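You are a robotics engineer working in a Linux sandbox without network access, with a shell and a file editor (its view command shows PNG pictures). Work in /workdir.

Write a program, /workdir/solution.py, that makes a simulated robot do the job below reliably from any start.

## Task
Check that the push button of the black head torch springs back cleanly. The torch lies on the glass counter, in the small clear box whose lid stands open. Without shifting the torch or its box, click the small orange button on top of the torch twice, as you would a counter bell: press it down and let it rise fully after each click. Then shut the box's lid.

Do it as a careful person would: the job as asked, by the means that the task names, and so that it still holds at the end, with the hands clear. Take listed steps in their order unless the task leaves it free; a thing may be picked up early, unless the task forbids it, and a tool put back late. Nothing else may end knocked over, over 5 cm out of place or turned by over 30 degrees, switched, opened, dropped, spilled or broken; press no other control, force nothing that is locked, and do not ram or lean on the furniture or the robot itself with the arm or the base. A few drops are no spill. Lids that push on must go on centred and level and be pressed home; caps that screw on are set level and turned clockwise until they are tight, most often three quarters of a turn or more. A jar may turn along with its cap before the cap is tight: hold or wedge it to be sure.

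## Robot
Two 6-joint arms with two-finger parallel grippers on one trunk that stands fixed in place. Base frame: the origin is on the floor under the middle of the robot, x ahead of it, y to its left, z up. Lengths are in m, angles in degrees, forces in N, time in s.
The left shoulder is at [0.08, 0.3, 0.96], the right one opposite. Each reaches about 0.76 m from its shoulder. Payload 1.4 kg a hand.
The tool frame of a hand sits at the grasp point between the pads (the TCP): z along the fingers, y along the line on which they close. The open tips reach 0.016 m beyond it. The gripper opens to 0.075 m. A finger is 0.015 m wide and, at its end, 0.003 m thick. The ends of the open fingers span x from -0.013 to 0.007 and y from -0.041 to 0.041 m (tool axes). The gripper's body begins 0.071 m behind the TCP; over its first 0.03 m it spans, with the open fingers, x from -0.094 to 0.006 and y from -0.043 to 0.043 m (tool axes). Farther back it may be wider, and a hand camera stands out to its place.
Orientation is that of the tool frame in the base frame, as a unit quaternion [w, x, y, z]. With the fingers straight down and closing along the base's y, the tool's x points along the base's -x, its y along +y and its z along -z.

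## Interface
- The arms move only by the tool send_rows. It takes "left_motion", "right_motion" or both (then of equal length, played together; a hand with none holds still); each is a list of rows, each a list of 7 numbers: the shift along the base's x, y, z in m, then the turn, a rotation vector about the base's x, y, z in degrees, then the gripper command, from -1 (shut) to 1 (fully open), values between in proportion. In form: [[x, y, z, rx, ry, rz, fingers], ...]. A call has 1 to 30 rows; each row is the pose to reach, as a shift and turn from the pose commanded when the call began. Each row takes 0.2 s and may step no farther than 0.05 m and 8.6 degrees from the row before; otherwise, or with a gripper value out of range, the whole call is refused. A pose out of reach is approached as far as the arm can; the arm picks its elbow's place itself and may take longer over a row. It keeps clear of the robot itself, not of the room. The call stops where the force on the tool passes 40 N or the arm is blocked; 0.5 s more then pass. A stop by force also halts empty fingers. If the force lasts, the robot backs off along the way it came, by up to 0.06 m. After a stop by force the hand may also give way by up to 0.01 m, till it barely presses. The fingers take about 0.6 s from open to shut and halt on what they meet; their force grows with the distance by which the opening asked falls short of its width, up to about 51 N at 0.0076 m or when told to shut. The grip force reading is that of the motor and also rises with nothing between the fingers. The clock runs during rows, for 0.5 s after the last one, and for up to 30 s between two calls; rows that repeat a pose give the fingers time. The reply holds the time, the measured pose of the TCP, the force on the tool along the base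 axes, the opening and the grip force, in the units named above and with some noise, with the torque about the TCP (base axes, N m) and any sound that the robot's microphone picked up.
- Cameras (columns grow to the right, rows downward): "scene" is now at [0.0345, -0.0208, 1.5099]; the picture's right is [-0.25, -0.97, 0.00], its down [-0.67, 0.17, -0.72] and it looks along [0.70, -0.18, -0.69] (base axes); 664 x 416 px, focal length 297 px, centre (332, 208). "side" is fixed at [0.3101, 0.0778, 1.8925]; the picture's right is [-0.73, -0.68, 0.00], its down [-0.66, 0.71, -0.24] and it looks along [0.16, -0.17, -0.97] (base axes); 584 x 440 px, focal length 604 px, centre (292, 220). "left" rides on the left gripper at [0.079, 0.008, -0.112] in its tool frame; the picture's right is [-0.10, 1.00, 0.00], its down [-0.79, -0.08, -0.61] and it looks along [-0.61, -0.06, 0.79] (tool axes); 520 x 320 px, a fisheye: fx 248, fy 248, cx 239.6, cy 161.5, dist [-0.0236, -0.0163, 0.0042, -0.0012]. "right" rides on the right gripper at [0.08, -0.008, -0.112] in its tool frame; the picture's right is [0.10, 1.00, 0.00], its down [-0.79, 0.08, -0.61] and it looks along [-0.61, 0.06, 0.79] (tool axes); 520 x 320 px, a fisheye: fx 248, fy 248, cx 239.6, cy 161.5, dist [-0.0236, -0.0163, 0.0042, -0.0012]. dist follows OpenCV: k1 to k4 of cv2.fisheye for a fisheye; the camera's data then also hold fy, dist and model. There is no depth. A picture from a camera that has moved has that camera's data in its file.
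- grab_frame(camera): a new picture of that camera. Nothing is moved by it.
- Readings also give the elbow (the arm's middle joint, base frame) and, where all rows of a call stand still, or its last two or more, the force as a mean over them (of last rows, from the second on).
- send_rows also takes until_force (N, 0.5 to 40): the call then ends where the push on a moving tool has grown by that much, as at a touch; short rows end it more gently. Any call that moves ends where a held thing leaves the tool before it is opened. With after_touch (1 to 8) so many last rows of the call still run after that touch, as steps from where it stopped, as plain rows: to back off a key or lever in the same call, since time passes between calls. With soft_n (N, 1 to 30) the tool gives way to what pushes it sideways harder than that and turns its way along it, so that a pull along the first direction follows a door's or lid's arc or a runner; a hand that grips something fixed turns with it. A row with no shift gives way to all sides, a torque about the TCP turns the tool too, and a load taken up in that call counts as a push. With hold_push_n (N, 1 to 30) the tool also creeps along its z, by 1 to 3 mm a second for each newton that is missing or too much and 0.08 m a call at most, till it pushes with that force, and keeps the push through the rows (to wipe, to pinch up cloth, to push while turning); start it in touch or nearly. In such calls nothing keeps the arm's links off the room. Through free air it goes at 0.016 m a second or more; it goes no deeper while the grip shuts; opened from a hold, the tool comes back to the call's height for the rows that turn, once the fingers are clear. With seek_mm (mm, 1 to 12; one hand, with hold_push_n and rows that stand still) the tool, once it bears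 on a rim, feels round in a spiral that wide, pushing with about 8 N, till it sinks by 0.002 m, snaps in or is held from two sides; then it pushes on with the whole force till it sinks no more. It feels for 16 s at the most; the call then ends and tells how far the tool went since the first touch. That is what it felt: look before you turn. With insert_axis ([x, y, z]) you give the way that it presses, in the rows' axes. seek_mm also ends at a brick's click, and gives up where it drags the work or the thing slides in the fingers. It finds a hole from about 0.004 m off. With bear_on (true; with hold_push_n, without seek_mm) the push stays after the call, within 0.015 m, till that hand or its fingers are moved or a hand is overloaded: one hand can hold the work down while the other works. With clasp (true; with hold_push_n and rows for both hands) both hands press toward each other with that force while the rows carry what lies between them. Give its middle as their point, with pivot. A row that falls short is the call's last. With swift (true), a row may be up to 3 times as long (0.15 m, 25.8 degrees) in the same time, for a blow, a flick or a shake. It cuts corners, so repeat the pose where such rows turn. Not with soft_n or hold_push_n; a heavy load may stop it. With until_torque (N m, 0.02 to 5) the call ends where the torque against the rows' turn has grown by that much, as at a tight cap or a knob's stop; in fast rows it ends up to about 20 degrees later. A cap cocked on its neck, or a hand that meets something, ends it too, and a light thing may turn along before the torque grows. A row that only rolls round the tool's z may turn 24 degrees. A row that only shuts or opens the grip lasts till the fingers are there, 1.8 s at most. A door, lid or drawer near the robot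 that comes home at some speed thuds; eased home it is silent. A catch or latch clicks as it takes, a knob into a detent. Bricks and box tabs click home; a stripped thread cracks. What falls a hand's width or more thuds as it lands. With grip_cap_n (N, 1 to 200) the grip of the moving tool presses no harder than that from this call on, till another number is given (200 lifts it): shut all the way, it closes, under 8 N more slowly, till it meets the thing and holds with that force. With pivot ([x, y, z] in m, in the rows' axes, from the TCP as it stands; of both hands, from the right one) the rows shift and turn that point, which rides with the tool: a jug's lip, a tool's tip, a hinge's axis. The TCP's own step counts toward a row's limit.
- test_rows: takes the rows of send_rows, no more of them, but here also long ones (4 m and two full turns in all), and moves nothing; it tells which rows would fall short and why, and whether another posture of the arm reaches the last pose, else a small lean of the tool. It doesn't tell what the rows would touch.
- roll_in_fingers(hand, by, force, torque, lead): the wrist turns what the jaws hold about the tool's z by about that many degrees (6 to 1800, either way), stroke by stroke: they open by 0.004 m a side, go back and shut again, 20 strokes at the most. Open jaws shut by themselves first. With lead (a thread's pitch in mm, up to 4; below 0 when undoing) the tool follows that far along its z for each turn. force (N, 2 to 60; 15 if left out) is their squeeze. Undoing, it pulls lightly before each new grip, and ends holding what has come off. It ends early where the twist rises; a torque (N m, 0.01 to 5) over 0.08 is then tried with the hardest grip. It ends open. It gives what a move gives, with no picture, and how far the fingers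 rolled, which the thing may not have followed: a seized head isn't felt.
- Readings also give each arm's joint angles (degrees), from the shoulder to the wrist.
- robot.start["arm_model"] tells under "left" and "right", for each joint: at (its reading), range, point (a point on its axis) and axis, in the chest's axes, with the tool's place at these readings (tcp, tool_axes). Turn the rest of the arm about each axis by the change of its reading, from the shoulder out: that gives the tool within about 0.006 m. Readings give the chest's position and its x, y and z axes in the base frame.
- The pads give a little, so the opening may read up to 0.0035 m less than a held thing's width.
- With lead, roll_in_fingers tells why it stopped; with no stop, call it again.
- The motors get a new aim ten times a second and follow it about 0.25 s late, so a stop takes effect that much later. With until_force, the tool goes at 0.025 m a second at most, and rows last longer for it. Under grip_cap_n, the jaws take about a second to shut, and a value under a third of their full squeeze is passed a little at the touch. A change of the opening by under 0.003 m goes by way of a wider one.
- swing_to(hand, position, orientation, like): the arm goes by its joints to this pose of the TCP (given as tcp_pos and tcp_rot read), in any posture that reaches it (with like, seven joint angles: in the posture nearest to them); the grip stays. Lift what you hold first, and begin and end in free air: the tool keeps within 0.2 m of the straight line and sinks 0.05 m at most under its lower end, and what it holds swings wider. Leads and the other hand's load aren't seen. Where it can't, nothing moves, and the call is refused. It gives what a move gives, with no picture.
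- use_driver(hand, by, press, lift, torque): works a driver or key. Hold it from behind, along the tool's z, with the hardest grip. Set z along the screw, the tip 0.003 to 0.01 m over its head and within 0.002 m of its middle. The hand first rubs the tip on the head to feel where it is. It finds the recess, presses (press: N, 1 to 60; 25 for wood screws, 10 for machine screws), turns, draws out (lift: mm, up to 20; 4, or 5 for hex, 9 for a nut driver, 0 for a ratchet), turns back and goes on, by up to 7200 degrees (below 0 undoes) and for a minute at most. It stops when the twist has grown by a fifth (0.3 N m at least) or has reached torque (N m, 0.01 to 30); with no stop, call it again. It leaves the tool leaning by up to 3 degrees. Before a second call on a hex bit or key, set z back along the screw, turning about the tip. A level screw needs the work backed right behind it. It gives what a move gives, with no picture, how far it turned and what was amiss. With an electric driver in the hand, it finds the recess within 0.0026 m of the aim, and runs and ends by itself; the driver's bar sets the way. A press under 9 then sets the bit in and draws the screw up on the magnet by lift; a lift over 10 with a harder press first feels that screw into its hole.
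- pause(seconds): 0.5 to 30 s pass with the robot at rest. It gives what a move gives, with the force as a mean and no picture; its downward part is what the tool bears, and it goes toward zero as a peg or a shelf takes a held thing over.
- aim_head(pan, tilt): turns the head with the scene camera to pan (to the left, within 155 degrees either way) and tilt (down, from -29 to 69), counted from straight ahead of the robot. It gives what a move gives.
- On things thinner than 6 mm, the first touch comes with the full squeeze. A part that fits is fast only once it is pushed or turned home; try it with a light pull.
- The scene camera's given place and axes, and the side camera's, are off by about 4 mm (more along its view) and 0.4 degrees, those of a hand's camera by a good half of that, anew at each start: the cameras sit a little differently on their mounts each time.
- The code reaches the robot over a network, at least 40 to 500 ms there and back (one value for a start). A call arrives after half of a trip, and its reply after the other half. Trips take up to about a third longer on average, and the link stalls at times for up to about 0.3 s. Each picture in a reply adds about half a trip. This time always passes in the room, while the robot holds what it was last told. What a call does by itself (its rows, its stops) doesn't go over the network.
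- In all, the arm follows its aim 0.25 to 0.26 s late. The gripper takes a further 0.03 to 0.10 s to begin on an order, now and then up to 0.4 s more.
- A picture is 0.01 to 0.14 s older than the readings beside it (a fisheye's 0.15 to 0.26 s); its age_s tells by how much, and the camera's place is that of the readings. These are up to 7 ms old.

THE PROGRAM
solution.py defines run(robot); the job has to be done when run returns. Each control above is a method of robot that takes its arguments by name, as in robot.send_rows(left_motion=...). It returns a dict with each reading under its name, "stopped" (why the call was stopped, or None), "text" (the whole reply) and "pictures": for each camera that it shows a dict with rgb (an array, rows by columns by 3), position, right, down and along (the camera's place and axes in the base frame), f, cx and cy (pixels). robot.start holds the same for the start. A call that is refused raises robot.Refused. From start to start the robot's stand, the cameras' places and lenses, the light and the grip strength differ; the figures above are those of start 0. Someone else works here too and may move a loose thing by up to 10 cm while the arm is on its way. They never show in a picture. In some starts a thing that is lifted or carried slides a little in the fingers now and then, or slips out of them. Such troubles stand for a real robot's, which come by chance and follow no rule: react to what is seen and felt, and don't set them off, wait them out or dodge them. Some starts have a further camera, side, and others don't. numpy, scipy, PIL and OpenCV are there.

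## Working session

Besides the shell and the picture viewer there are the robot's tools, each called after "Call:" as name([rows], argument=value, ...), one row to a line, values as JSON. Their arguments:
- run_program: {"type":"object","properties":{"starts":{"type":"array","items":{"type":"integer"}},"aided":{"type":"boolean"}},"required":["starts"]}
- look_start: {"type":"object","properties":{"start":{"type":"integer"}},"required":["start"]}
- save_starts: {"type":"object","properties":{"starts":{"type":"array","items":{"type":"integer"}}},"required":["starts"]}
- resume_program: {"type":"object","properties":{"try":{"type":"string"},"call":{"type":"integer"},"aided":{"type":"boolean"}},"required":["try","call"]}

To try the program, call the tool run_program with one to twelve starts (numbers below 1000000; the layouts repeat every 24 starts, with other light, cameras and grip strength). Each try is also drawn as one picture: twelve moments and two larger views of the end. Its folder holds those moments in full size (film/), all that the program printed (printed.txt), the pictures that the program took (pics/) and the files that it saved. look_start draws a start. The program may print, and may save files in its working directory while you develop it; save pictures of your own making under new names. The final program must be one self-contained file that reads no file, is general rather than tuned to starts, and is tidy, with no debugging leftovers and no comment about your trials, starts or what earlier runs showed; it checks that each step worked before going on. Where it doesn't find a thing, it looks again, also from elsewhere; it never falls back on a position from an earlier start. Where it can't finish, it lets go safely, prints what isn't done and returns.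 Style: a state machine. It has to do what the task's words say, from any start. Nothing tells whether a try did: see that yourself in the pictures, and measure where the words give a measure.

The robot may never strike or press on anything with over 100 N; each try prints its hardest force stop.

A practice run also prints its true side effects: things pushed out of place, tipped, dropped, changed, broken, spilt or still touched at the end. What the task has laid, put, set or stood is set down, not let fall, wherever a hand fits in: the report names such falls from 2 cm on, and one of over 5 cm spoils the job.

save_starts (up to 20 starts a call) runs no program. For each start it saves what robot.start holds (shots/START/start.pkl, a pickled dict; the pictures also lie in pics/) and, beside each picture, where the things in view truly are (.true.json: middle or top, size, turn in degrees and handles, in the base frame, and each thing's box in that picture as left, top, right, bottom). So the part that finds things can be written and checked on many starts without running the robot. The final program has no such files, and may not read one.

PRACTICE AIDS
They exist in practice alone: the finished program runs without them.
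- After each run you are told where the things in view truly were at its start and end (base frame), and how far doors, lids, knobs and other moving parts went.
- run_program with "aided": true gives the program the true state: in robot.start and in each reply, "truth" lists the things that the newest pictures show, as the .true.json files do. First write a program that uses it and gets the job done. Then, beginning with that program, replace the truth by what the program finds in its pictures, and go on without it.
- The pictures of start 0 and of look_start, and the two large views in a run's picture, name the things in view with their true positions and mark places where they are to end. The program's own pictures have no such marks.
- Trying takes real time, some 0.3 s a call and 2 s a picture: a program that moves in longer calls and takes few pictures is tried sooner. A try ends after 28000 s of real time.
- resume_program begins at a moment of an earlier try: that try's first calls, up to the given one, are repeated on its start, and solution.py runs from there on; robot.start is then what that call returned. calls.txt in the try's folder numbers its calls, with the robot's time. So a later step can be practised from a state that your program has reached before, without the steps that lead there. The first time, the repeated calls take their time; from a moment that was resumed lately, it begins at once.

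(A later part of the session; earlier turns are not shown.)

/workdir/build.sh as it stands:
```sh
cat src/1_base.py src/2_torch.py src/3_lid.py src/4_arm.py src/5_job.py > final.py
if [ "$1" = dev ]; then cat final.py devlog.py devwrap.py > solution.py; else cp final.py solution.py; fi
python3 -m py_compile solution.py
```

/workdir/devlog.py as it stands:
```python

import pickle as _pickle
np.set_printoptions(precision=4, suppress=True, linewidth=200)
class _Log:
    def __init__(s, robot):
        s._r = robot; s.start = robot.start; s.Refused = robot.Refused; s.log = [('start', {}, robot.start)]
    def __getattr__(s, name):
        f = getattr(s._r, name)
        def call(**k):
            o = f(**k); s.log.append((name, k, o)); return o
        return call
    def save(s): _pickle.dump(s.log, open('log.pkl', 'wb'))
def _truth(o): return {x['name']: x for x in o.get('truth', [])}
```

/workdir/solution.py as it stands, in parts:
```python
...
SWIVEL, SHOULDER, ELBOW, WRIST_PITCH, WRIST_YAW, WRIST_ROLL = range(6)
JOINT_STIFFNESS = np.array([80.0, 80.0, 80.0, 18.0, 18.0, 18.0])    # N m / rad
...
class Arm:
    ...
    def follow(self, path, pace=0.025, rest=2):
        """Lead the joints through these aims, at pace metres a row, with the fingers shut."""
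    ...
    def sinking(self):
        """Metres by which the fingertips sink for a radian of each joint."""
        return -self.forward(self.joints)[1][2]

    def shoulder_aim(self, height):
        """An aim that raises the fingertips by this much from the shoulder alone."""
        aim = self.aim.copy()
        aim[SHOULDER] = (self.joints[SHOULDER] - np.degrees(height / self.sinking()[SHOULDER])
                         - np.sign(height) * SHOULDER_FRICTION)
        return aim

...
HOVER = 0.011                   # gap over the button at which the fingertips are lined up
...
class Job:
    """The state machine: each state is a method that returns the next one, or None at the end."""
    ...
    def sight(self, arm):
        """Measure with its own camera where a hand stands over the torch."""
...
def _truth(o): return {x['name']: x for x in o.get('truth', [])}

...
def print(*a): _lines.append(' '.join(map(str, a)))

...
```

Call:
run_program(starts=[2,12,16,17], aided=true)

```text
start 2: the program ran to its end; ended at 94 s after 67 calls; force stops 0; side effects: none; picture: runs/016_start2/film.png
truly, at the start (base frame, m): torch box lid middle [0.545, -0.049, 0.993], turned to 105.0 degrees (shut 0.0, open 105.0); head torch middle [0.544, 0.02, 0.923], turned -90.0 degrees; clear torch box middle [0.545, 0.02, 0.923], turned -90.0 degrees; silver middle frame middle [0.646, 0.212, 0.903], turned -2.0 degrees; phone battery middle [0.692, -0.171, 0.907], turned -36.0 degrees; white foam sheet middle [0.685, -0.195, 0.766], turned -90.0 degrees; grey back cover middle [0.651, 0.037, 0.901], turned -179.0 degrees; red work mat top [0.713, -0.273, 0.903], turned -90.0 degrees; opened phone middle [0.699, -0.161, 0.908], turned -36.0 degrees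; plum 6.5 inch screen guard middle [0.7, -0.364, 0.9], turned -77.0 degrees; white foam sheet middle [0.712, 0.26, 0.766], turned -90.0 degrees
truly, at the end (base frame, m): torch button middle [0.538, 0.018, 0.939], slid to -0.0 (shut 0.0, open 0.002); torch box lid middle [0.545, -0.049, 0.993], turned to 105.0 degrees (shut 0.0, open 105.0); head torch middle [0.544, 0.018, 0.923], turned -90.0 degrees; clear torch box middle [0.545, 0.019, 0.923], turned -90.0 degrees; silver middle frame middle [0.646, 0.212, 0.903], turned -2.0 degrees; phone battery middle [0.692, -0.171, 0.907], turned -36.0 degrees; white foam sheet middle [0.685, -0.195, 0.766], turned -90.0 degrees; red work mat top [0.713, -0.273, 0.903], turned -90.0 degrees; opened phone middle [0.699, -0.161, 0.908], turned -36.0 degrees; plum 6.5 inch screen guard middle [0.7, -0.364, 0.9], turned -77.0 degrees; grey back cover middle [0.651, 0.037, 0.901], turned -179.0 degrees
truly, parts that move: torch box lid turns from 0 (shut) to 105 (open) degrees: 105 at the start, 105 to 105 on the way, 105 at the end; tweezers leg turns from 0 (shut) to 3 (open) degrees: 3 at the start, 3 to 3 on the way, 3 at the end; swivel cap turns from 0 (shut) to 360 (open) degrees: 0 at the start, 0 to 0 on the way, 0 at the end; torch button slides from 0 (shut) to 2 (open) mm: -0 at the start, -0 to 1.5 on the way, -0 at the end
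Not done: the button was clicked 0 times, not 2.
Not done: the lid is not shut.

start 12: the program ran to its end; ended at 75 s after 65 calls; force stops 0; side effects: none; picture: runs/016_start12/film.png
truly, at the start (base frame, m): torch box lid middle [0.495, 0.001, 0.993], turned to 105.0 degrees (shut 0.0, open 105.0); head torch middle [0.494, 0.07, 0.923], turned -90.0 degrees; silver middle frame middle [0.596, 0.262, 0.903], turned -2.0 degrees; clear torch box middle [0.495, 0.07, 0.923], turned -90.0 degrees; grey back cover middle [0.601, 0.087, 0.901], turned -179.0 degrees; gold-edged phone case middle [0.715, 0.376, 0.905], turned -25.0 degrees; old screen middle [0.661, -0.415, 0.901], turned -91.0 degrees; white foam sheet middle [0.662, 0.31, 0.766], turned -90.0 degrees; black phone middle [0.729, 0.246, 0.904], turned -99.0 degrees
truly, at the end (base frame, m): torch button middle [0.487, 0.069, 0.939], slid to -0.0 (shut 0.0, open 0.002); torch box lid middle [0.495, 0.001, 0.993], turned to 105.0 degrees (shut 0.0, open 105.0); head torch middle [0.493, 0.069, 0.923], turned -90.0 degrees; clear torch box middle [0.495, 0.07, 0.923], turned -90.0 degrees; silver middle frame middle [0.596, 0.262, 0.903], turned -2.0 degrees; grey back cover middle [0.601, 0.087, 0.901], turned -179.0 degrees; gold-edged phone case middle [0.715, 0.376, 0.905], turned -25.0 degrees; white foam sheet middle [0.662, 0.31, 0.766], turned -90.0 degrees; black phone middle [0.729, 0.246, 0.904], turned -99.0 degrees; old screen middle [0.661, -0.415, 0.901], turned -91.0 degrees
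truly, parts that move: torch box lid turns from 0 (shut) to 105 (open) degrees: 105 at the start, 105 to 105 on the way, 105 at the end; tweezers leg turns from 0 (shut) to 3 (open) degrees: 3 at the start, 3 to 3 on the way, 3 at the end; torch button slides from 0 (shut) to 2 (open) mm: -0 at the start, -0 to 1.5 on the way, -0 at the end; swivel cap turns from 0 (shut) to 360 (open) degrees: 0 at the start, 0 to 0 on the way, 0 at the end
Not done: the button was clicked 0 times, not 2.
Not done: the lid is not shut.

start 16: the program ran to its end; ended at 86 s after 75 calls; force stops 0; side effects: none; picture: runs/016_start16/film.png
truly, at the start (base frame, m): torch box lid middle [0.495, -0.099, 0.993], turned to 105.0 degrees (shut 0.0, open 105.0); silver middle frame middle [0.596, 0.162, 0.903], turned -2.0 degrees; head torch middle [0.494, -0.03, 0.923], turned -90.0 degrees; clear torch box middle [0.495, -0.03, 0.923], turned -90.0 degrees; gold-edged phone case middle [0.715, 0.276, 0.905], turned -25.0 degrees; plum 6.5 inch screen guard middle [0.65, -0.414, 0.9], turned -77.0 degrees; old screen middle [0.661, -0.515, 0.901], turned -91.0 degrees
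truly, at the end (base frame, m): torch button middle [0.488, -0.031, 0.939], slid to -0.0 (shut 0.0, open 0.002); torch box lid middle [0.495, -0.099, 0.993], turned to 105.0 degrees (shut 0.0, open 105.0); silver middle frame middle [0.596, 0.162, 0.903], turned -2.0 degrees; head torch middle [0.494, -0.031, 0.923], turned -90.0 degrees; clear torch box middle [0.495, -0.03, 0.923], turned -90.0 degrees; gold-edged phone case middle [0.715, 0.276, 0.905], turned -25.0 degrees; plum 6.5 inch screen guard middle [0.65, -0.414, 0.9], turned -77.0 degrees; grey back cover middle [0.601, -0.013, 0.901], turned -179.0 degrees; old screen middle [0.661, -0.515, 0.901], turned -91.0 degrees
truly, parts that move: torch box lid turns from 0 (shut) to 105 (open) degrees: 105 at the start, 105 to 105 on the way, 105 at the end; tweezers leg turns from 0 (shut) to 3 (open) degrees: 3 at the start, 3 to 3 on the way, 3 at the end; swivel cap turns from 0 (shut) to 360 (open) degrees: 0 at the start, 0 to 0 on the way, 0 at the end; torch button slides from 0 (shut) to 2 (open) mm: -0 at the start, -0 to 1.5 on the way, -0 at the end
Not done: the button was clicked 0 times, not 2.
Not done: the lid is not shut.

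start 17: the program ran to its end; ended at 85 s after 60 calls; force stops 0; side effects: none; picture: runs/016_start17/film.png
truly, at the start (base frame, m): torch box lid middle [0.495, -0.049, 0.993], turned to 105.0 degrees (shut 0.0, open 105.0); silver middle frame middle [0.596, 0.212, 0.903], turned -2.0 degrees; head torch middle [0.494, 0.02, 0.923], turned -90.0 degrees; clear torch box middle [0.495, 0.02, 0.923], turned -90.0 degrees; grey back cover middle [0.601, 0.037, 0.901], turned -179.0 degrees; gold-edged phone case middle [0.715, 0.326, 0.905], turned -25.0 degrees; white foam sheet middle [0.662, 0.26, 0.766], turned -90.0 degrees; old screen middle [0.661, -0.465, 0.901], turned -91.0 degrees; plum 6.5 inch screen guard middle [0.65, -0.364, 0.9], turned -77.0 degrees
truly, at the end (base frame, m): torch button middle [0.487, 0.019, 0.939], slid to -0.0 (shut 0.0, open 0.002); torch box lid middle [0.495, -0.049, 0.993], turned to 105.0 degrees (shut 0.0, open 105.0); silver middle frame middle [0.596, 0.212, 0.903], turned -2.0 degrees; head torch middle [0.494, 0.019, 0.923], turned -90.0 degrees; clear torch box middle [0.495, 0.02, 0.923], turned -90.0 degrees; grey back cover middle [0.601, 0.037, 0.901], turned -179.0 degrees; gold-edged phone case middle [0.715, 0.326, 0.905], turned -25.0 degrees; white foam sheet middle [0.662, 0.26, 0.766], turned -90.0 degrees; old screen middle [0.661, -0.465, 0.901], turned -91.0 degrees; plum 6.5 inch screen guard middle [0.65, -0.364, 0.9], turned -77.0 degrees
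truly, parts that move: torch box lid turns from 0 (shut) to 105 (open) degrees: 105 at the start, 105 to 105 on the way, 105 at the end; tweezers leg turns from 0 (shut) to 3 (open) degrees: 3 at the start, 3 to 3 on the way, 3 at the end; swivel cap turns from 0 (shut) to 360 (open) degrees: 0 at the start, 0 to 0 on the way, 0 at the end; torch button slides from 0 (shut) to 2 (open) mm: -0 at the start, -0 to 1.5 on the way, -0 at the end
Not done: the button was clicked 0 times, not 2.
Not done: the lid is not shut.
```

```bash
cd /workdir; for s in 2 12 16 17; do echo == $s; grep TAP runs/016_start$s/log.txt; done
```

```text
== 2
TAP 6 40 click/None 0.0015 glow 1.28 3.10 1.30 edge [ 0.9  0.8 12.4] [ 1.   1.1 -3.8] [0.  1.4 9.2] [0.544, 0.02, 0.923]
TAP 25 40 click/None 0.0015 glow 1.29 1.36 1.29 edge [-0.5 -0.   9.4] [-1.5  0.4 -3.7] [-1.2  0.5 13.2] [0.544, 0.02, 0.923]
TAP 6 3 click/None 0.0015 glow 1.27 3.04 1.27 edge [-0.2 -0.5 16.1] [-0.3  0.2 -3.9] [ 0.   0.5 14.6] [0.544, 0.019, 0.923]
TAP 12 40 click/None 0.0015 glow 1.27 1.35 1.30 edge [ 0.   0.5 14.6] [ 0.2  0.9 -3.9] [-0.4  0.8 11.1] [0.544, 0.019, 0.923]
TAP 3 40 click/None 0.0015 glow 1.30 3.04 1.27 edge [-0.4  0.8 11.1] [-0.4  1.4 -4. ] [-0.6  0.7 16.3] [0.544, 0.019, 0.923]
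TAP 25 3 click/None 0.0015 glow 1.27 1.34 1.27 edge [-0.6  0.7 16.3] [-1.4  2.2 -3.9] [-0.7  1.6 16.5] [0.544, 0.019, 0.923]
TAP 12 12 click/None 0.0015 glow 1.29 3.02 1.29 edge [-0.  -0.1 10.8] [ 0.6  0.  -4. ] [-0.4  0.5 12.3] [0.544, 0.019, 0.923]
TAP 6 6 click/None 0.0015 glow 1.29 1.34 1.28 edge [-0.4  0.5 12.3] [-0.5  1.1 -3.7] [-0.5  1.2 14.1] [0.544, 0.018, 0.923]
== 12
TAP 6 40 click/None 0.0015 glow 1.21 1.25 1.21 edge [ 0.6  0.8 15.7] [-0.3  1.4 -5.3] [-0.3  1.2 15.1] [0.494, 0.07, 0.923]
TAP 25 40 None/None 0.0015 glow 1.21 1.25 1.21 edge [-0.3  1.2 15.1] [-2.5  2.3 -5.3] [-0.9  1.5 11.7] [0.494, 0.07, 0.923]
TAP 6 3 click/None 0.0015 glow 1.21 1.24 1.21 edge [-0.3  0.3  9.1] [ 0.1  0.4 -5.5] [-1.4  1.5 12.6] [0.494, 0.07, 0.923]
TAP 12 40 click/None 0.0015 glow 1.21 2.96 1.21 edge [ 0.2  0.8 14.3] [-0.1  0.8 -5.4] [-0.   0.5 16.1] [0.494, 0.069, 0.923]
TAP 3 40 click/None 0.0015 glow 1.21 1.25 1.22 edge [-0.   0.5 16.1] [-0.4  0.9 -5.4] [-0.5  0.6 13.1] [0.494, 0.069, 0.923]
TAP 25 3 None/None 0.0015 glow 1.22 1.25 1.21 edge [-0.5  0.6 13.1] [-1.4  1.4 -5.3] [-1.4  1.3 14.1] [0.494, 0.069, 0.923]
TAP 12 12 click/None 0.0015 glow 1.21 2.87 1.21 edge [-0.2  0.1 15.6] [ 0.   0.5 -5.5] [ 0.2  0.5 14.5] [0.494, 0.069, 0.923]
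TAP 6 6 click/None 0.0015 glow 1.21 1.24 1.21 edge [ 0.2  0.5 14.5] [ 0.1  0.6 -5.3] [-0.3  1.5 13.9] [0.493, 0.069, 0.923]
== 16
TAP 6 40 click/None 0.0015 glow 1.32 1.43 1.30 edge [-1.   0.3  5.8] [-1.7  1.4 -6.9] [-1.4  0.8 12.3] [0.494, -0.03, 0.923]
TAP 25 40 click/None 0.0015 glow 1.31 1.43 1.30 edge [-0.  -0.1 16.9] [-0.4  1.2 -7. ] [-0.6  0.7 14.8] [0.494, -0.03, 0.923]
TAP 6 3 click/None 0.0015 glow 1.30 1.43 3.08 edge [-0.6  0.7 14.8] [-1.6  1.6 -6.8] [-0.1  1.2 17.6] [0.494, -0.03, 0.923]
TAP 12 40 click/None 0.0015 glow 3.08 1.44 1.31 edge [-0.1  1.2 17.6] [-1.3  2.2 -7. ] [ 0.4  0.9 17.4] [0.494, -0.03, 0.923]
TAP 3 40 click/None 0.0015 glow 1.31 1.44 1.30 edge [ 0.4  0.9 17.4] [-0.8  1.8 -6.8] [-0.7  1.7 15.5] [0.494, -0.031, 0.923]
TAP 25 3 click/None 0.0015 glow 1.29 1.42 1.33 edge [ 0.2 -0.4 13.7] [-0.2  0.7 -7.2] [-0.8  0.6 10.7] [0.494, -0.031, 0.923]
TAP 12 12 click/None 0.0015 glow 1.33 1.43 1.33 edge [-0.8  0.6 10.7] [-1.2  1.7 -7.1] [-1.9  1.6 13. ] [0.494, -0.031, 0.923]
TAP 6 6 click/None 0.0015 glow 1.31 1.41 1.31 edge [ 0.   0.1 11.9] [-0.7  1.4 -7.2] [-1.   1.2 14.7] [0.494, -0.031, 0.923]
== 17
TAP 6 40 click/None 0.0015 glow 1.23 2.75 2.84 edge [-0.1 -0.7 16.2] [-0.9 -0.1 -4.1] [-0.9 -0.2 10.8] [0.494, 0.02, 0.923]
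TAP 25 40 None/None 0.0015 glow 2.84 2.74 2.73 edge [-0.9 -0.2 10.8] [-1.1  0.6 -4.1] [-1.4  0.6 12.8] [0.494, 0.02, 0.923]
TAP 6 3 click/None 0.0015 glow 2.75 1.29 1.23 edge [ 0.1 -0.7 17. ] [-0.2  0.2 -4.2] [ 0.3 -0.1 17.8] [0.494, 0.02, 0.923]
TAP 12 40 click/None 0.0015 glow 1.23 1.30 1.24 edge [ 0.3 -0.1 17.8] [-0.3  0.7 -4.2] [-0.8  0.8 12.9] [0.494, 0.02, 0.923]
TAP 3 40 None/None 0.0015 glow 1.24 2.69 1.23 edge [-0.8  0.8 12.9] [-0.9  1.9 -4.1] [-0.8  1.9 12.5] [0.494, 0.019, 0.923]
TAP 25 3 click/None 0.0015 glow 1.24 1.30 1.24 edge [ 1.   0.5 12.6] [ 0.5  1.1 -4.1] [ 0.6  1.  15.1] [0.494, 0.019, 0.923]
TAP 12 12 click/None 0.0015 glow 1.24 1.30 1.24 edge [ 0.6  1.  15.1] [ 0.9  1.4 -4.1] [ 1.3  1.1 15. ] [0.494, 0.019, 0.923]
TAP 6 6 click/None 0.0015 glow 1.23 1.30 1.24 edge [-0.5 -0.7 16.1] [-2.5  1.2 -4.3] [-1.9  0.5 13.4] [0.494, 0.019, 0.923]
```

```bash
cd /workdir; sed -i 's/^FINGER_PROFILE = .*/FINGER_PROFILE = ((-0.050, -0.012, 0.016), (0.0219, 0.0067, TIP_HALF_THICKNESS))/' src/1_base.py
cat > exp11.py <<'E'

PLAN=[(9,4),(6,4),(12,4),(9,3),(6,3),(12,3),(9,5),(16,4)]
def _press(self):
    arm=self.left
    if not hasattr(self,'n'): self.n=0
    down,F=PLAN[self.n]; self.n+=1
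    hover=arm.joints
    touch=hover.copy(); touch[SHOULDER]=arm.shoulder_aim(-self.edge[2]-.001)[SHOULDER]
    pressed=touch+np.degrees(arm.sinking()*F/JOINT_STIFFNESS)
    lifted=hover.copy(); lifted[SHOULDER]=arm.shoulder_aim(max(HOVER+.006-self.edge[2],.001))[SHOULDER]
    g0=self.glow; e0=self.edge.copy(); t0=self.torch.origin
    arm.follow([touch,pressed],pace=down*1e-3,rest=1); h=str(arm.reading.get('heard')); b=_truth(arm.reading).get('torch button',{}).get('now')
    c1=_truth(arm.reading).get('head torch',{}).get('centre')
    self.sight(arm); g1=self.glow; e1=self.edge.copy(); t1=self.torch.origin
    arm.follow([lifted],pace=.045); h+='/'+str(arm.reading.get('heard'))
    self.sight(arm)
    print('TAP',down,F,h,b,'glow %.1f %.1f'%(g1,self.glow),'edge',(e0*1e3).round(1),(e1*1e3).round(1),(self.edge*1e3).round(1),'moved',((self.torch.origin-t0)*1e3).round(1)[:2],c1[:2],_truth(arm.reading).get('head torch',{}).get('centre')[:2])
    return self.line_up if self.n<len(PLAN) else None
_press.__name__='press'
Job.press=_press
E
sh build.sh dev; cat exp11.py >> solution.py
```

```text
(no output)
```

Call:
run_program(starts=[0,1,3,4,5,6,7,8,9,10,13,16], aided=true)

```text
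start 0: the program ran to its end; ended at 145 s after 104 calls; force stops 0; side effects: head torch button was pressed out of turn; picture: runs/017_start0/film.png
truly, at the start (base frame, m): torch box lid middle [0.545, -0.099, 0.993], turned to 105.0 degrees (shut 0.0, open 105.0); head torch middle [0.544, -0.03, 0.923], turned -90.0 degrees; clear torch box middle [0.545, -0.03, 0.923], turned -90.0 degrees; silver middle frame middle [0.646, 0.162, 0.903], turned -2.0 degrees; phone battery middle [0.692, -0.221, 0.907], turned -36.0 degrees; white foam sheet middle [0.685, -0.245, 0.766], turned -90.0 degrees; opened phone middle [0.699, -0.211, 0.908], turned -36.0 degrees; red work mat top [0.713, -0.323, 0.903], turned -90.0 degrees; grey back cover middle [0.651, -0.013, 0.901], turned -179.0 degrees; plum 6.5 inch screen guard middle [0.7, -0.414, 0.9], turned -77.0 degrees; white foam sheet middle [0.712, 0.21, 0.766], turned -90.0 degrees
truly, at the end (base frame, m): torch button middle [0.54, -0.035, 0.939], slid to -0.0 (shut 0.0, open 0.002); torch box lid middle [0.545, -0.099, 0.993], turned to 105.0 degrees (shut 0.0, open 105.0); head torch middle [0.546, -0.036, 0.923], turned -99.0 degrees; clear torch box middle [0.545, -0.03, 0.923], turned -90.0 degrees; silver middle frame middle [0.646, 0.162, 0.903], turned -2.0 degrees; phone battery middle [0.692, -0.221, 0.907], turned -36.0 degrees; white foam sheet middle [0.685, -0.245, 0.766], turned -90.0 degrees; opened phone middle [0.699, -0.211, 0.908], turned -36.0 degrees; red work mat top [0.713, -0.323, 0.903], turned -90.0 degrees; grey back cover middle [0.651, -0.013, 0.901], turned -179.0 degrees; plum 6.5 inch screen guard middle [0.7, -0.414, 0.9], turned -77.0 degrees
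truly, parts that move: torch box lid turns from 0 (shut) to 105 (open) degrees: 105 at the start, 105 to 105 on the way, 105 at the end; tweezers leg turns from 0 (shut) to 3 (open) degrees: 3 at the start, 3 to 3 on the way, 3 at the end; swivel cap turns from 0 (shut) to 360 (open) degrees: 0 at the start, 0 to 0 on the way, 0 at the end; torch button slides from 0 (shut) to 2 (open) mm: -0 at the start, -0 to 0.7 on the way, -0 at the end
Not done: the button was clicked 0 times, not 2.
Not done: the lid is not shut.

start 1: the program ran to its end; ended at 111 s after 91 calls; force stops 0; side effects: none; picture: runs/017_start1/film.png
truly, at the start (base frame, m): torch box lid middle [0.595, -0.049, 0.993], turned to 105.0 degrees (shut 0.0, open 105.0); silver middle frame middle [0.696, 0.212, 0.903], turned -2.0 degrees; head torch middle [0.594, 0.02, 0.923], turned -90.0 degrees; clear torch box middle [0.595, 0.02, 0.923], turned -90.0 degrees; plum 6.5 inch screen guard middle [0.75, -0.364, 0.9], turned -77.0 degrees
truly, at the end (base frame, m): torch button middle [0.592, 0.012, 0.939], slid to -0.0 (shut 0.0, open 0.002); torch box lid middle [0.595, -0.049, 0.993], turned to 105.0 degrees (shut 0.0, open 105.0); clear torch box middle [0.595, 0.02, 0.923], turned -90.0 degrees; silver middle frame middle [0.696, 0.212, 0.903], turned -2.0 degrees; head torch middle [0.599, 0.011, 0.923], turned -99.0 degrees; plum 6.5 inch screen guard middle [0.75, -0.364, 0.9], turned -77.0 degrees
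truly, parts that move: torch box lid turns from 0 (shut) to 105 (open) degrees: 105 at the start, 105 to 105 on the way, 105 at the end; tweezers leg turns from 0 (shut) to 3 (open) degrees: 3 at the start, 3 to 3 on the way, 3 at the end; swivel cap turns from 0 (shut) to 360 (open) degrees: 0 at the start, 0 to 0 on the way, 0 at the end; torch button slides from 0 (shut) to 2 (open) mm: -0 at the start, -0 to 1.5 on the way, -0 at the end
Not done: the button was clicked 0 times, not 2.
Not done: the lid is not shut.

start 3: the program ran to its end; ended at 104 s after 71 calls; force stops 0; side effects: none; picture: runs/017_start3/film.png
truly, at the start (base frame, m): torch box lid middle [0.545, -0.099, 0.993], turned to 105.0 degrees (shut 0.0, open 105.0); head torch middle [0.544, -0.03, 0.923], turned -90.0 degrees; clear torch box middle [0.545, -0.03, 0.923], turned -90.0 degrees; silver middle frame middle [0.646, 0.162, 0.903], turned -2.0 degrees; phone battery middle [0.692, -0.221, 0.907], turned -36.0 degrees; white foam sheet middle [0.685, -0.245, 0.766], turned -90.0 degrees; opened phone middle [0.699, -0.211, 0.908], turned -36.0 degrees; red work mat top [0.713, -0.323, 0.903], turned -90.0 degrees; grey back cover middle [0.651, -0.013, 0.901], turned -179.0 degrees; white foam sheet middle [0.712, 0.21, 0.766], turned -90.0 degrees; plum 6.5 inch screen guard middle [0.7, -0.414, 0.9], turned -77.0 degrees
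truly, at the end (base frame, m): torch button middle [0.539, -0.038, 0.939], slid to -0.0 (shut 0.0, open 0.002); torch box lid middle [0.545, -0.099, 0.993], turned to 105.0 degrees (shut 0.0, open 105.0); head torch middle [0.545, -0.039, 0.923], turned -106.0 degrees; clear torch box middle [0.545, -0.03, 0.923], turned -90.0 degrees; silver middle frame middle [0.646, 0.162, 0.903], turned -2.0 degrees; phone battery middle [0.692, -0.221, 0.907], turned -36.0 degrees; white foam sheet middle [0.685, -0.245, 0.766], turned -90.0 degrees; opened phone middle [0.699, -0.211, 0.908], turned -36.0 degrees; red work mat top [0.713, -0.323, 0.903], turned -90.0 degrees; grey back cover middle [0.651, -0.013, 0.901], turned -179.0 degrees; plum 6.5 inch screen guard middle [0.7, -0.414, 0.9], turned -77.0 degrees
truly, parts that move: torch box lid turns from 0 (shut) to 105 (open) degrees: 105 at the start, 105 to 105 on the way, 105 at the end; tweezers leg turns from 0 (shut) to 3 (open) degrees: 3 at the start, 3 to 3 on the way, 3 at the end; swivel cap turns from 0 (shut) to 360 (open) degrees: 0 at the start, 0 to 0 on the way, 0 at the end; torch button slides from 0 (shut) to 2 (open) mm: -0 at the start, -0 to 1.5 on the way, -0 at the end
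Not done: the button was clicked 0 times, not 2.
Not done: the lid is not shut.

start 4: the program ran to its end; ended at 99 s after 71 calls; force stops 0; side effects: none; picture: runs/017_start4/film.png
truly, at the start (base frame, m): torch box lid middle [0.595, -0.049, 0.993], turned to 105.0 degrees (shut 0.0, open 105.0); silver middle frame middle [0.696, 0.212, 0.903], turned -2.0 degrees; head torch middle [0.594, 0.02, 0.923], turned -90.0 degrees; clear torch box middle [0.595, 0.02, 0.923], turned -90.0 degrees
truly, at the end (base frame, m): torch button middle [0.593, 0.016, 0.939], slid to -0.0 (shut 0.0, open 0.002); torch box lid middle [0.595, -0.049, 0.993], turned to 105.0 degrees (shut 0.0, open 105.0); clear torch box middle [0.595, 0.02, 0.923], turned -90.0 degrees; silver middle frame middle [0.696, 0.212, 0.903], turned -2.0 degrees; head torch middle [0.6, 0.016, 0.923], turned -93.0 degrees
truly, parts that move: torch box lid turns from 0 (shut) to 105 (open) degrees: 105 at the start, 105 to 105 on the way, 105 at the end; tweezers leg turns from 0 (shut) to 3 (open) degrees: 3 at the start, 3 to 3 on the way, 3 at the end; swivel cap turns from 0 (shut) to 360 (open) degrees: 0 at the start, 0 to 0 on the way, 0 at the end; torch button slides from 0 (shut) to 2 (open) mm: -0 at the start, -0 to 1.5 on the way, -0 at the end
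Not done: the button was clicked 0 times, not 2.
Not done: the lid is not shut.

start 5: the program ran to its end; ended at 78 s after 78 calls; force stops 0; side effects: none; picture: runs/017_start5/film.png
truly, at the start (base frame, m): torch box lid middle [0.545, -0.049, 0.993], turned to 105.0 degrees (shut 0.0, open 105.0); head torch middle [0.544, 0.02, 0.923], turned -90.0 degrees; clear torch box middle [0.545, 0.02, 0.923], turned -90.0 degrees; silver middle frame middle [0.646, 0.212, 0.903], turned -2.0 degrees; phone battery middle [0.692, -0.171, 0.907], turned -36.0 degrees; white foam sheet middle [0.685, -0.195, 0.766], turned -90.0 degrees; grey back cover middle [0.651, 0.037, 0.901], turned -179.0 degrees; opened phone middle [0.699, -0.161, 0.908], turned -36.0 degrees; red work mat top [0.713, -0.273, 0.903], turned -90.0 degrees; plum 6.5 inch screen guard middle [0.7, -0.364, 0.9], turned -77.0 degrees; white foam sheet middle [0.712, 0.26, 0.766], turned -90.0 degrees
truly, at the end (base frame, m): torch button middle [0.539, 0.019, 0.939], slid to -0.0 (shut 0.0, open 0.002); torch box lid middle [0.545, -0.049, 0.993], turned to 105.0 degrees (shut 0.0, open 105.0); head torch middle [0.545, 0.019, 0.923], turned -90.0 degrees; clear torch box middle [0.545, 0.02, 0.923], turned -90.0 degrees; silver middle frame middle [0.646, 0.212, 0.903], turned -2.0 degrees; phone battery middle [0.692, -0.171, 0.907], turned -36.0 degrees; white foam sheet middle [0.685, -0.195, 0.766], turned -90.0 degrees; red work mat top [0.713, -0.273, 0.903], turned -90.0 degrees; opened phone middle [0.699, -0.161, 0.908], turned -36.0 degrees; plum 6.5 inch screen guard middle [0.7, -0.364, 0.9], turned -77.0 degrees; grey back cover middle [0.651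, 0.037, 0.901], turned -179.0 degrees
truly, parts that move: torch box lid turns from 0 (shut) to 105 (open) degrees: 105 at the start, 105 to 105 on the way, 105 at the end; tweezers leg turns from 0 (shut) to 3 (open) degrees: 3 at the start, 3 to 3 on the way, 3 at the end; swivel cap turns from 0 (shut) to 360 (open) degrees: 0 at the start, 0 to 0 on the way, 0 at the end; torch button slides from 0 (shut) to 2 (open) mm: -0 at the start, -0 to 1.5 on the way, -0 at the end
Not done: the button was clicked 0 times, not 2.
Not done: the lid is not shut.

start 6: the program ran to its end; ended at 125 s after 84 calls; force stops 0; side effects: head torch button was pressed out of turn; picture: runs/017_start6/film.png
truly, at the start (base frame, m): torch box lid middle [0.595, -0.049, 0.993], turned to 105.0 degrees (shut 0.0, open 105.0); head torch middle [0.594, 0.02, 0.923], turned -90.0 degrees; clear torch box middle [0.595, 0.02, 0.923], turned -90.0 degrees; silver middle frame middle [0.696, 0.212, 0.903], turned -2.0 degrees; plum 6.5 inch screen guard middle [0.75, -0.364, 0.9], turned -77.0 degrees
truly, at the end (base frame, m): torch button middle [0.596, 0.011, 0.939], slid to -0.0 (shut 0.0, open 0.002); torch box lid middle [0.595, -0.049, 0.993], turned to 105.0 degrees (shut 0.0, open 105.0); clear torch box middle [0.595, 0.02, 0.923], turned -90.0 degrees; silver middle frame middle [0.696, 0.212, 0.903], turned -2.0 degrees; head torch middle [0.602, 0.01, 0.923], turned -103.0 degrees; plum 6.5 inch screen guard middle [0.75, -0.364, 0.9], turned -77.0 degrees
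truly, parts that move: torch box lid turns from 0 (shut) to 105 (open) degrees: 105 at the start, 105 to 105 on the way, 105 at the end; tweezers leg turns from 0 (shut) to 3 (open) degrees: 3 at the start, 3 to 3 on the way, 3 at the end; swivel cap turns from 0 (shut) to 360 (open) degrees: 0 at the start, 0 to 0 on the way, 0 at the end; torch button slides from 0 (shut) to 2 (open) mm: -0 at the start, -0 to 0.1 on the way, -0 at the end
Not done: the button was clicked 0 times, not 2.
Not done: the lid is not shut.

start 7: the program ran to its end; ended at 75 s after 70 calls; force stops 0; side effects: none; picture: runs/017_start7/film.png
truly, at the start (base frame, m): torch box lid middle [0.545, -0.049, 0.993], turned to 105.0 degrees (shut 0.0, open 105.0); head torch middle [0.544, 0.02, 0.923], turned -90.0 degrees; clear torch box middle [0.545, 0.02, 0.923], turned -90.0 degrees; silver middle frame middle [0.646, 0.212, 0.903], turned -2.0 degrees; phone battery middle [0.692, -0.171, 0.907], turned -36.0 degrees; white foam sheet middle [0.685, -0.195, 0.766], turned -90.0 degrees; grey back cover middle [0.651, 0.037, 0.901], turned -179.0 degrees; red work mat top [0.713, -0.273, 0.903], turned -90.0 degrees; opened phone middle [0.699, -0.161, 0.908], turned -36.0 degrees; plum 6.5 inch screen guard middle [0.7, -0.364, 0.9], turned -77.0 degrees; white foam sheet middle [0.712, 0.26, 0.766], turned -90.0 degrees
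truly, at the end (base frame, m): torch button middle [0.538, 0.02, 0.939], slid to -0.0 (shut 0.0, open 0.002); torch box lid middle [0.545, -0.049, 0.993], turned to 105.0 degrees (shut 0.0, open 105.0); head torch middle [0.544, 0.02, 0.923], turned -90.0 degrees; clear torch box middle [0.545, 0.02, 0.923], turned -90.0 degrees; silver middle frame middle [0.646, 0.212, 0.903], turned -2.0 degrees; phone battery middle [0.692, -0.171, 0.907], turned -36.0 degrees; white foam sheet middle [0.685, -0.195, 0.766], turned -90.0 degrees; red work mat top [0.713, -0.273, 0.903], turned -90.0 degrees; opened phone middle [0.699, -0.161, 0.908], turned -36.0 degrees; plum 6.5 inch screen guard middle [0.7, -0.364, 0.9], turned -77.0 degrees; grey back cover middle [0.651, 0.037, 0.901], turned -179.0 degrees
truly, parts that move: torch box lid turns from 0 (shut) to 105 (open) degrees: 105 at the start, 105 to 105 on the way, 105 at the end; tweezers leg turns from 0 (shut) to 3 (open) degrees: 3 at the start, 3 to 3 on the way, 3 at the end; swivel cap turns from 0 (shut) to 360 (open) degrees: 0 at the start, 0 to 0 on the way, 0 at the end; torch button slides from 0 (shut) to 2 (open) mm: -0 at the start, -0 to 1.5 on the way, -0 at the end
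Not done: the button was clicked 0 times, not 2.
Not done: the lid is not shut.

start 8: the program ran to its end; ended at 110 s after 94 calls; force stops 0; side effects: none; picture: runs/017_start8/film.png
truly, at the start (base frame, m): torch box lid middle [0.595, -0.049, 0.993], turned to 105.0 degrees (shut 0.0, open 105.0); silver middle frame middle [0.696, 0.212, 0.903], turned -2.0 degrees; head torch middle [0.594, 0.02, 0.923], turned -90.0 degrees; clear torch box middle [0.595, 0.02, 0.923], turned -90.0 degrees; plum 6.5 inch screen guard middle [0.75, -0.364, 0.9], turned -77.0 degrees
truly, at the end (base frame, m): torch button middle [0.593, 0.014, 0.939], slid to -0.0 (shut 0.0, open 0.002); torch box lid middle [0.595, -0.049, 0.993], turned to 105.0 degrees (shut 0.0, open 105.0); clear torch box middle [0.595, 0.02, 0.923], turned -90.0 degrees; silver middle frame middle [0.696, 0.212, 0.903], turned -2.0 degrees; head torch middle [0.599, 0.014, 0.923], turned -96.0 degrees; plum 6.5 inch screen guard middle [0.75, -0.364, 0.9], turned -77.0 degrees
truly, parts that move: torch box lid turns from 0 (shut) to 105 (open) degrees: 105 at the start, 105 to 105 on the way, 105 at the end; tweezers leg turns from 0 (shut) to 3 (open) degrees: 3 at the start, 3 to 3 on the way, 3 at the end; swivel cap turns from 0 (shut) to 360 (open) degrees: 0 at the start, 0 to 0 on the way, 0 at the end; torch button slides from 0 (shut) to 2 (open) mm: -0 at the start, -0 to 1.5 on the way, -0 at the end
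Not done: the button was clicked 0 times, not 2.
Not done: the lid is not shut.

start 9: the program ran to its end; ended at 207 s after 157 calls; force stops 0; side effects: none; picture: runs/017_start9/film.png
truly, at the start (base frame, m): torch box lid middle [0.495, 0.001, 0.993], turned to 105.0 degrees (shut 0.0, open 105.0); head torch middle [0.494, 0.07, 0.923], turned -90.0 degrees; clear torch box middle [0.495, 0.07, 0.923], turned -90.0 degrees; silver middle frame middle [0.596, 0.262, 0.903], turned -2.0 degrees; grey back cover middle [0.601, 0.087, 0.901], turned -179.0 degrees; red peel tab middle [0.707, 0.222, 0.909], turned -161.0 degrees; gold-edged phone case middle [0.715, 0.376, 0.905], turned -25.0 degrees; white foam sheet middle [0.662, 0.31, 0.766], turned -90.0 degrees; old screen middle [0.661, -0.415, 0.901], turned -91.0 degrees; black phone middle [0.729, 0.246, 0.904], turned -99.0 degrees
truly, at the end (base frame, m): torch button middle [0.485, 0.066, 0.939], slid to -0.0 (shut 0.0, open 0.002); torch box lid middle [0.495, 0.001, 0.993], turned to 105.0 degrees (shut 0.0, open 105.0); head torch middle [0.491, 0.064, 0.923], turned -105.0 degrees; clear torch box middle [0.495, 0.07, 0.923], turned -90.0 degrees; silver middle frame middle [0.596, 0.262, 0.903], turned -2.0 degrees; grey back cover middle [0.601, 0.087, 0.901], turned -179.0 degrees; red peel tab middle [0.707, 0.222, 0.909], turned -161.0 degrees; gold-edged phone case middle [0.715, 0.376, 0.905], turned -25.0 degrees; white foam sheet middle [0.662, 0.31, 0.766], turned -90.0 degrees; black phone middle [0.729, 0.246, 0.904], turned -99.0 degrees; old screen middle [0.661, -0.415, 0.901], turned -91.0 degrees
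truly, parts that move: torch box lid turns from 0 (shut) to 105 (open) degrees: 105 at the start, 105 to 105 on the way, 105 at the end; tweezers leg turns from 0 (shut) to 3 (open) degrees: 3 at the start, 3 to 3 on the way, 3 at the end; swivel cap turns from 0 (shut) to 360 (open) degrees: 0 at the start, 0 to 0 on the way, 0 at the end; torch button slides from 0 (shut) to 2 (open) mm: -0 at the start, -0 to 1.5 on the way, -0 at the end
press: the left hand's camera does not show the torch
approach: the left fingers do not show clearly
approach: the left fingers do not show clearly
approach: the left fingers do not show clearly
approach: the left fingers do not show clearly
approach: the left fingers do not show clearly
Not done: the button was clicked 0 times, not 2.
Not done: the lid is not shut.

start 10: the program ran to its end; ended at 115 s after 87 calls; force stops 0; side effects: none; picture: runs/017_start10/film.png
truly, at the start (base frame, m): torch box lid middle [0.595, -0.049, 0.993], turned to 105.0 degrees (shut 0.0, open 105.0); silver middle frame middle [0.696, 0.212, 0.903], turned -2.0 degrees; head torch middle [0.594, 0.02, 0.923], turned -90.0 degrees; clear torch box middle [0.595, 0.02, 0.923], turned -90.0 degrees; plum 6.5 inch screen guard middle [0.75, -0.364, 0.9], turned -77.0 degrees
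truly, at the end (base frame, m): torch button middle [0.592, 0.017, 0.939], slid to -0.0 (shut 0.0, open 0.002); torch box lid middle [0.595, -0.049, 0.993], turned to 105.0 degrees (shut 0.0, open 105.0); silver middle frame middle [0.696, 0.212, 0.903], turned -2.0 degrees; clear torch box middle [0.595, 0.02, 0.923], turned -90.0 degrees; head torch middle [0.598, 0.017, 0.923], turned -90.0 degrees; plum 6.5 inch screen guard middle [0.75, -0.364, 0.9], turned -77.0 degrees
truly, parts that move: torch box lid turns from 0 (shut) to 105 (open) degrees: 105 at the start, 105 to 105 on the way, 105 at the end; tweezers leg turns from 0 (shut) to 3 (open) degrees: 3 at the start, 3 to 3 on the way, 3 at the end; swivel cap turns from 0 (shut) to 360 (open) degrees: 0 at the start, 0 to 0 on the way, 0 at the end; torch button slides from 0 (shut) to 2 (open) mm: -0 at the start, -0 to 1.5 on the way, -0 at the end
Not done: the button was clicked 0 times, not 2.
Not done: the lid is not shut.

start 13: the program ran to its end; ended at 65 s after 66 calls; force stops 0; side effects: none; picture: runs/017_start13/film.png
truly, at the start (base frame, m): torch box lid middle [0.495, -0.049, 0.993], turned to 105.0 degrees (shut 0.0, open 105.0); silver middle frame middle [0.596, 0.212, 0.903], turned -2.0 degrees; head torch middle [0.494, 0.02, 0.923], turned -90.0 degrees; clear torch box middle [0.495, 0.02, 0.923], turned -90.0 degrees; grey back cover middle [0.601, 0.037, 0.901], turned -179.0 degrees; gold-edged phone case middle [0.715, 0.326, 0.905], turned -25.0 degrees; red peel tab middle [0.707, 0.172, 0.909], turned -161.0 degrees; old screen middle [0.661, -0.465, 0.901], turned -91.0 degrees; plum 6.5 inch screen guard middle [0.65, -0.364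, 0.9], turned -77.0 degrees; white foam sheet middle [0.662, 0.26, 0.766], turned -90.0 degrees
truly, at the end (base frame, m): torch button middle [0.488, 0.018, 0.939], slid to -0.0 (shut 0.0, open 0.002); torch box lid middle [0.495, -0.049, 0.993], turned to 105.0 degrees (shut 0.0, open 105.0); silver middle frame middle [0.596, 0.212, 0.903], turned -2.0 degrees; head torch middle [0.494, 0.018, 0.923], turned -93.0 degrees; clear torch box middle [0.495, 0.02, 0.923], turned -90.0 degrees; grey back cover middle [0.601, 0.037, 0.901], turned -179.0 degrees; gold-edged phone case middle [0.715, 0.326, 0.905], turned -25.0 degrees; red peel tab middle [0.707, 0.172, 0.909], turned -161.0 degrees; white foam sheet middle [0.662, 0.26, 0.766], turned -90.0 degrees; old screen middle [0.661, -0.465, 0.901], turned -91.0 degrees; plum 6.5 inch screen guard middle [0.65, -0.364, 0.9], turned -77.0 degrees
truly, parts that move: torch box lid turns from 0 (shut) to 105 (open) degrees: 105 at the start, 105 to 105 on the way, 105 at the end; tweezers leg turns from 0 (shut) to 3 (open) degrees: 3 at the start, 3 to 3 on the way, 3 at the end; swivel cap turns from 0 (shut) to 360 (open) degrees: 0 at the start, 0 to 0 on the way, 0 at the end; torch button slides from 0 (shut) to 2 (open) mm: -0 at the start, -0 to 1.5 on the way, -0 at the end
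Not done: the button was clicked 0 times, not 2.
Not done: the lid is not shut.

start 16: the program ran to its end; ended at 72 s after 72 calls; force stops 0; side effects: none; picture: runs/017_start16/film.png
truly, at the start (base frame, m): torch box lid middle [0.495, -0.099, 0.993], turned to 105.0 degrees (shut 0.0, open 105.0); silver middle frame middle [0.596, 0.162, 0.903], turned -2.0 degrees; head torch middle [0.494, -0.03, 0.923], turned -90.0 degrees; clear torch box middle [0.495, -0.03, 0.923], turned -90.0 degrees; gold-edged phone case middle [0.715, 0.276, 0.905], turned -25.0 degrees; plum 6.5 inch screen guard middle [0.65, -0.414, 0.9], turned -77.0 degrees; old screen middle [0.661, -0.515, 0.901], turned -91.0 degrees
truly, at the end (base frame, m): torch button middle [0.488, -0.032, 0.939], slid to -0.0 (shut 0.0, open 0.002); torch box lid middle [0.495, -0.099, 0.993], turned to 105.0 degrees (shut 0.0, open 105.0); silver middle frame middle [0.596, 0.162, 0.903], turned -2.0 degrees; head torch middle [0.494, -0.032, 0.923], turned -94.0 degrees; clear torch box middle [0.495, -0.03, 0.923], turned -90.0 degrees; gold-edged phone case middle [0.715, 0.276, 0.905], turned -25.0 degrees; plum 6.5 inch screen guard middle [0.65, -0.414, 0.9], turned -77.0 degrees; old screen middle [0.661, -0.515, 0.901], turned -91.0 degrees; grey back cover middle [0.601, -0.013, 0.901], turned -179.0 degrees
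truly, parts that move: torch box lid turns from 0 (shut) to 105 (open) degrees: 105 at the start, 105 to 105 on the way, 105 at the end; tweezers leg turns from 0 (shut) to 3 (open) degrees: 3 at the start, 3 to 3 on the way, 3 at the end; swivel cap turns from 0 (shut) to 360 (open) degrees: 0 at the start, 0 to 0 on the way, 0 at the end; torch button slides from 0 (shut) to 2 (open) mm: -0 at the start, -0 to 1.5 on the way, -0 at the end
Not done: the button was clicked 0 times, not 2.
Not done: the lid is not shut.
```

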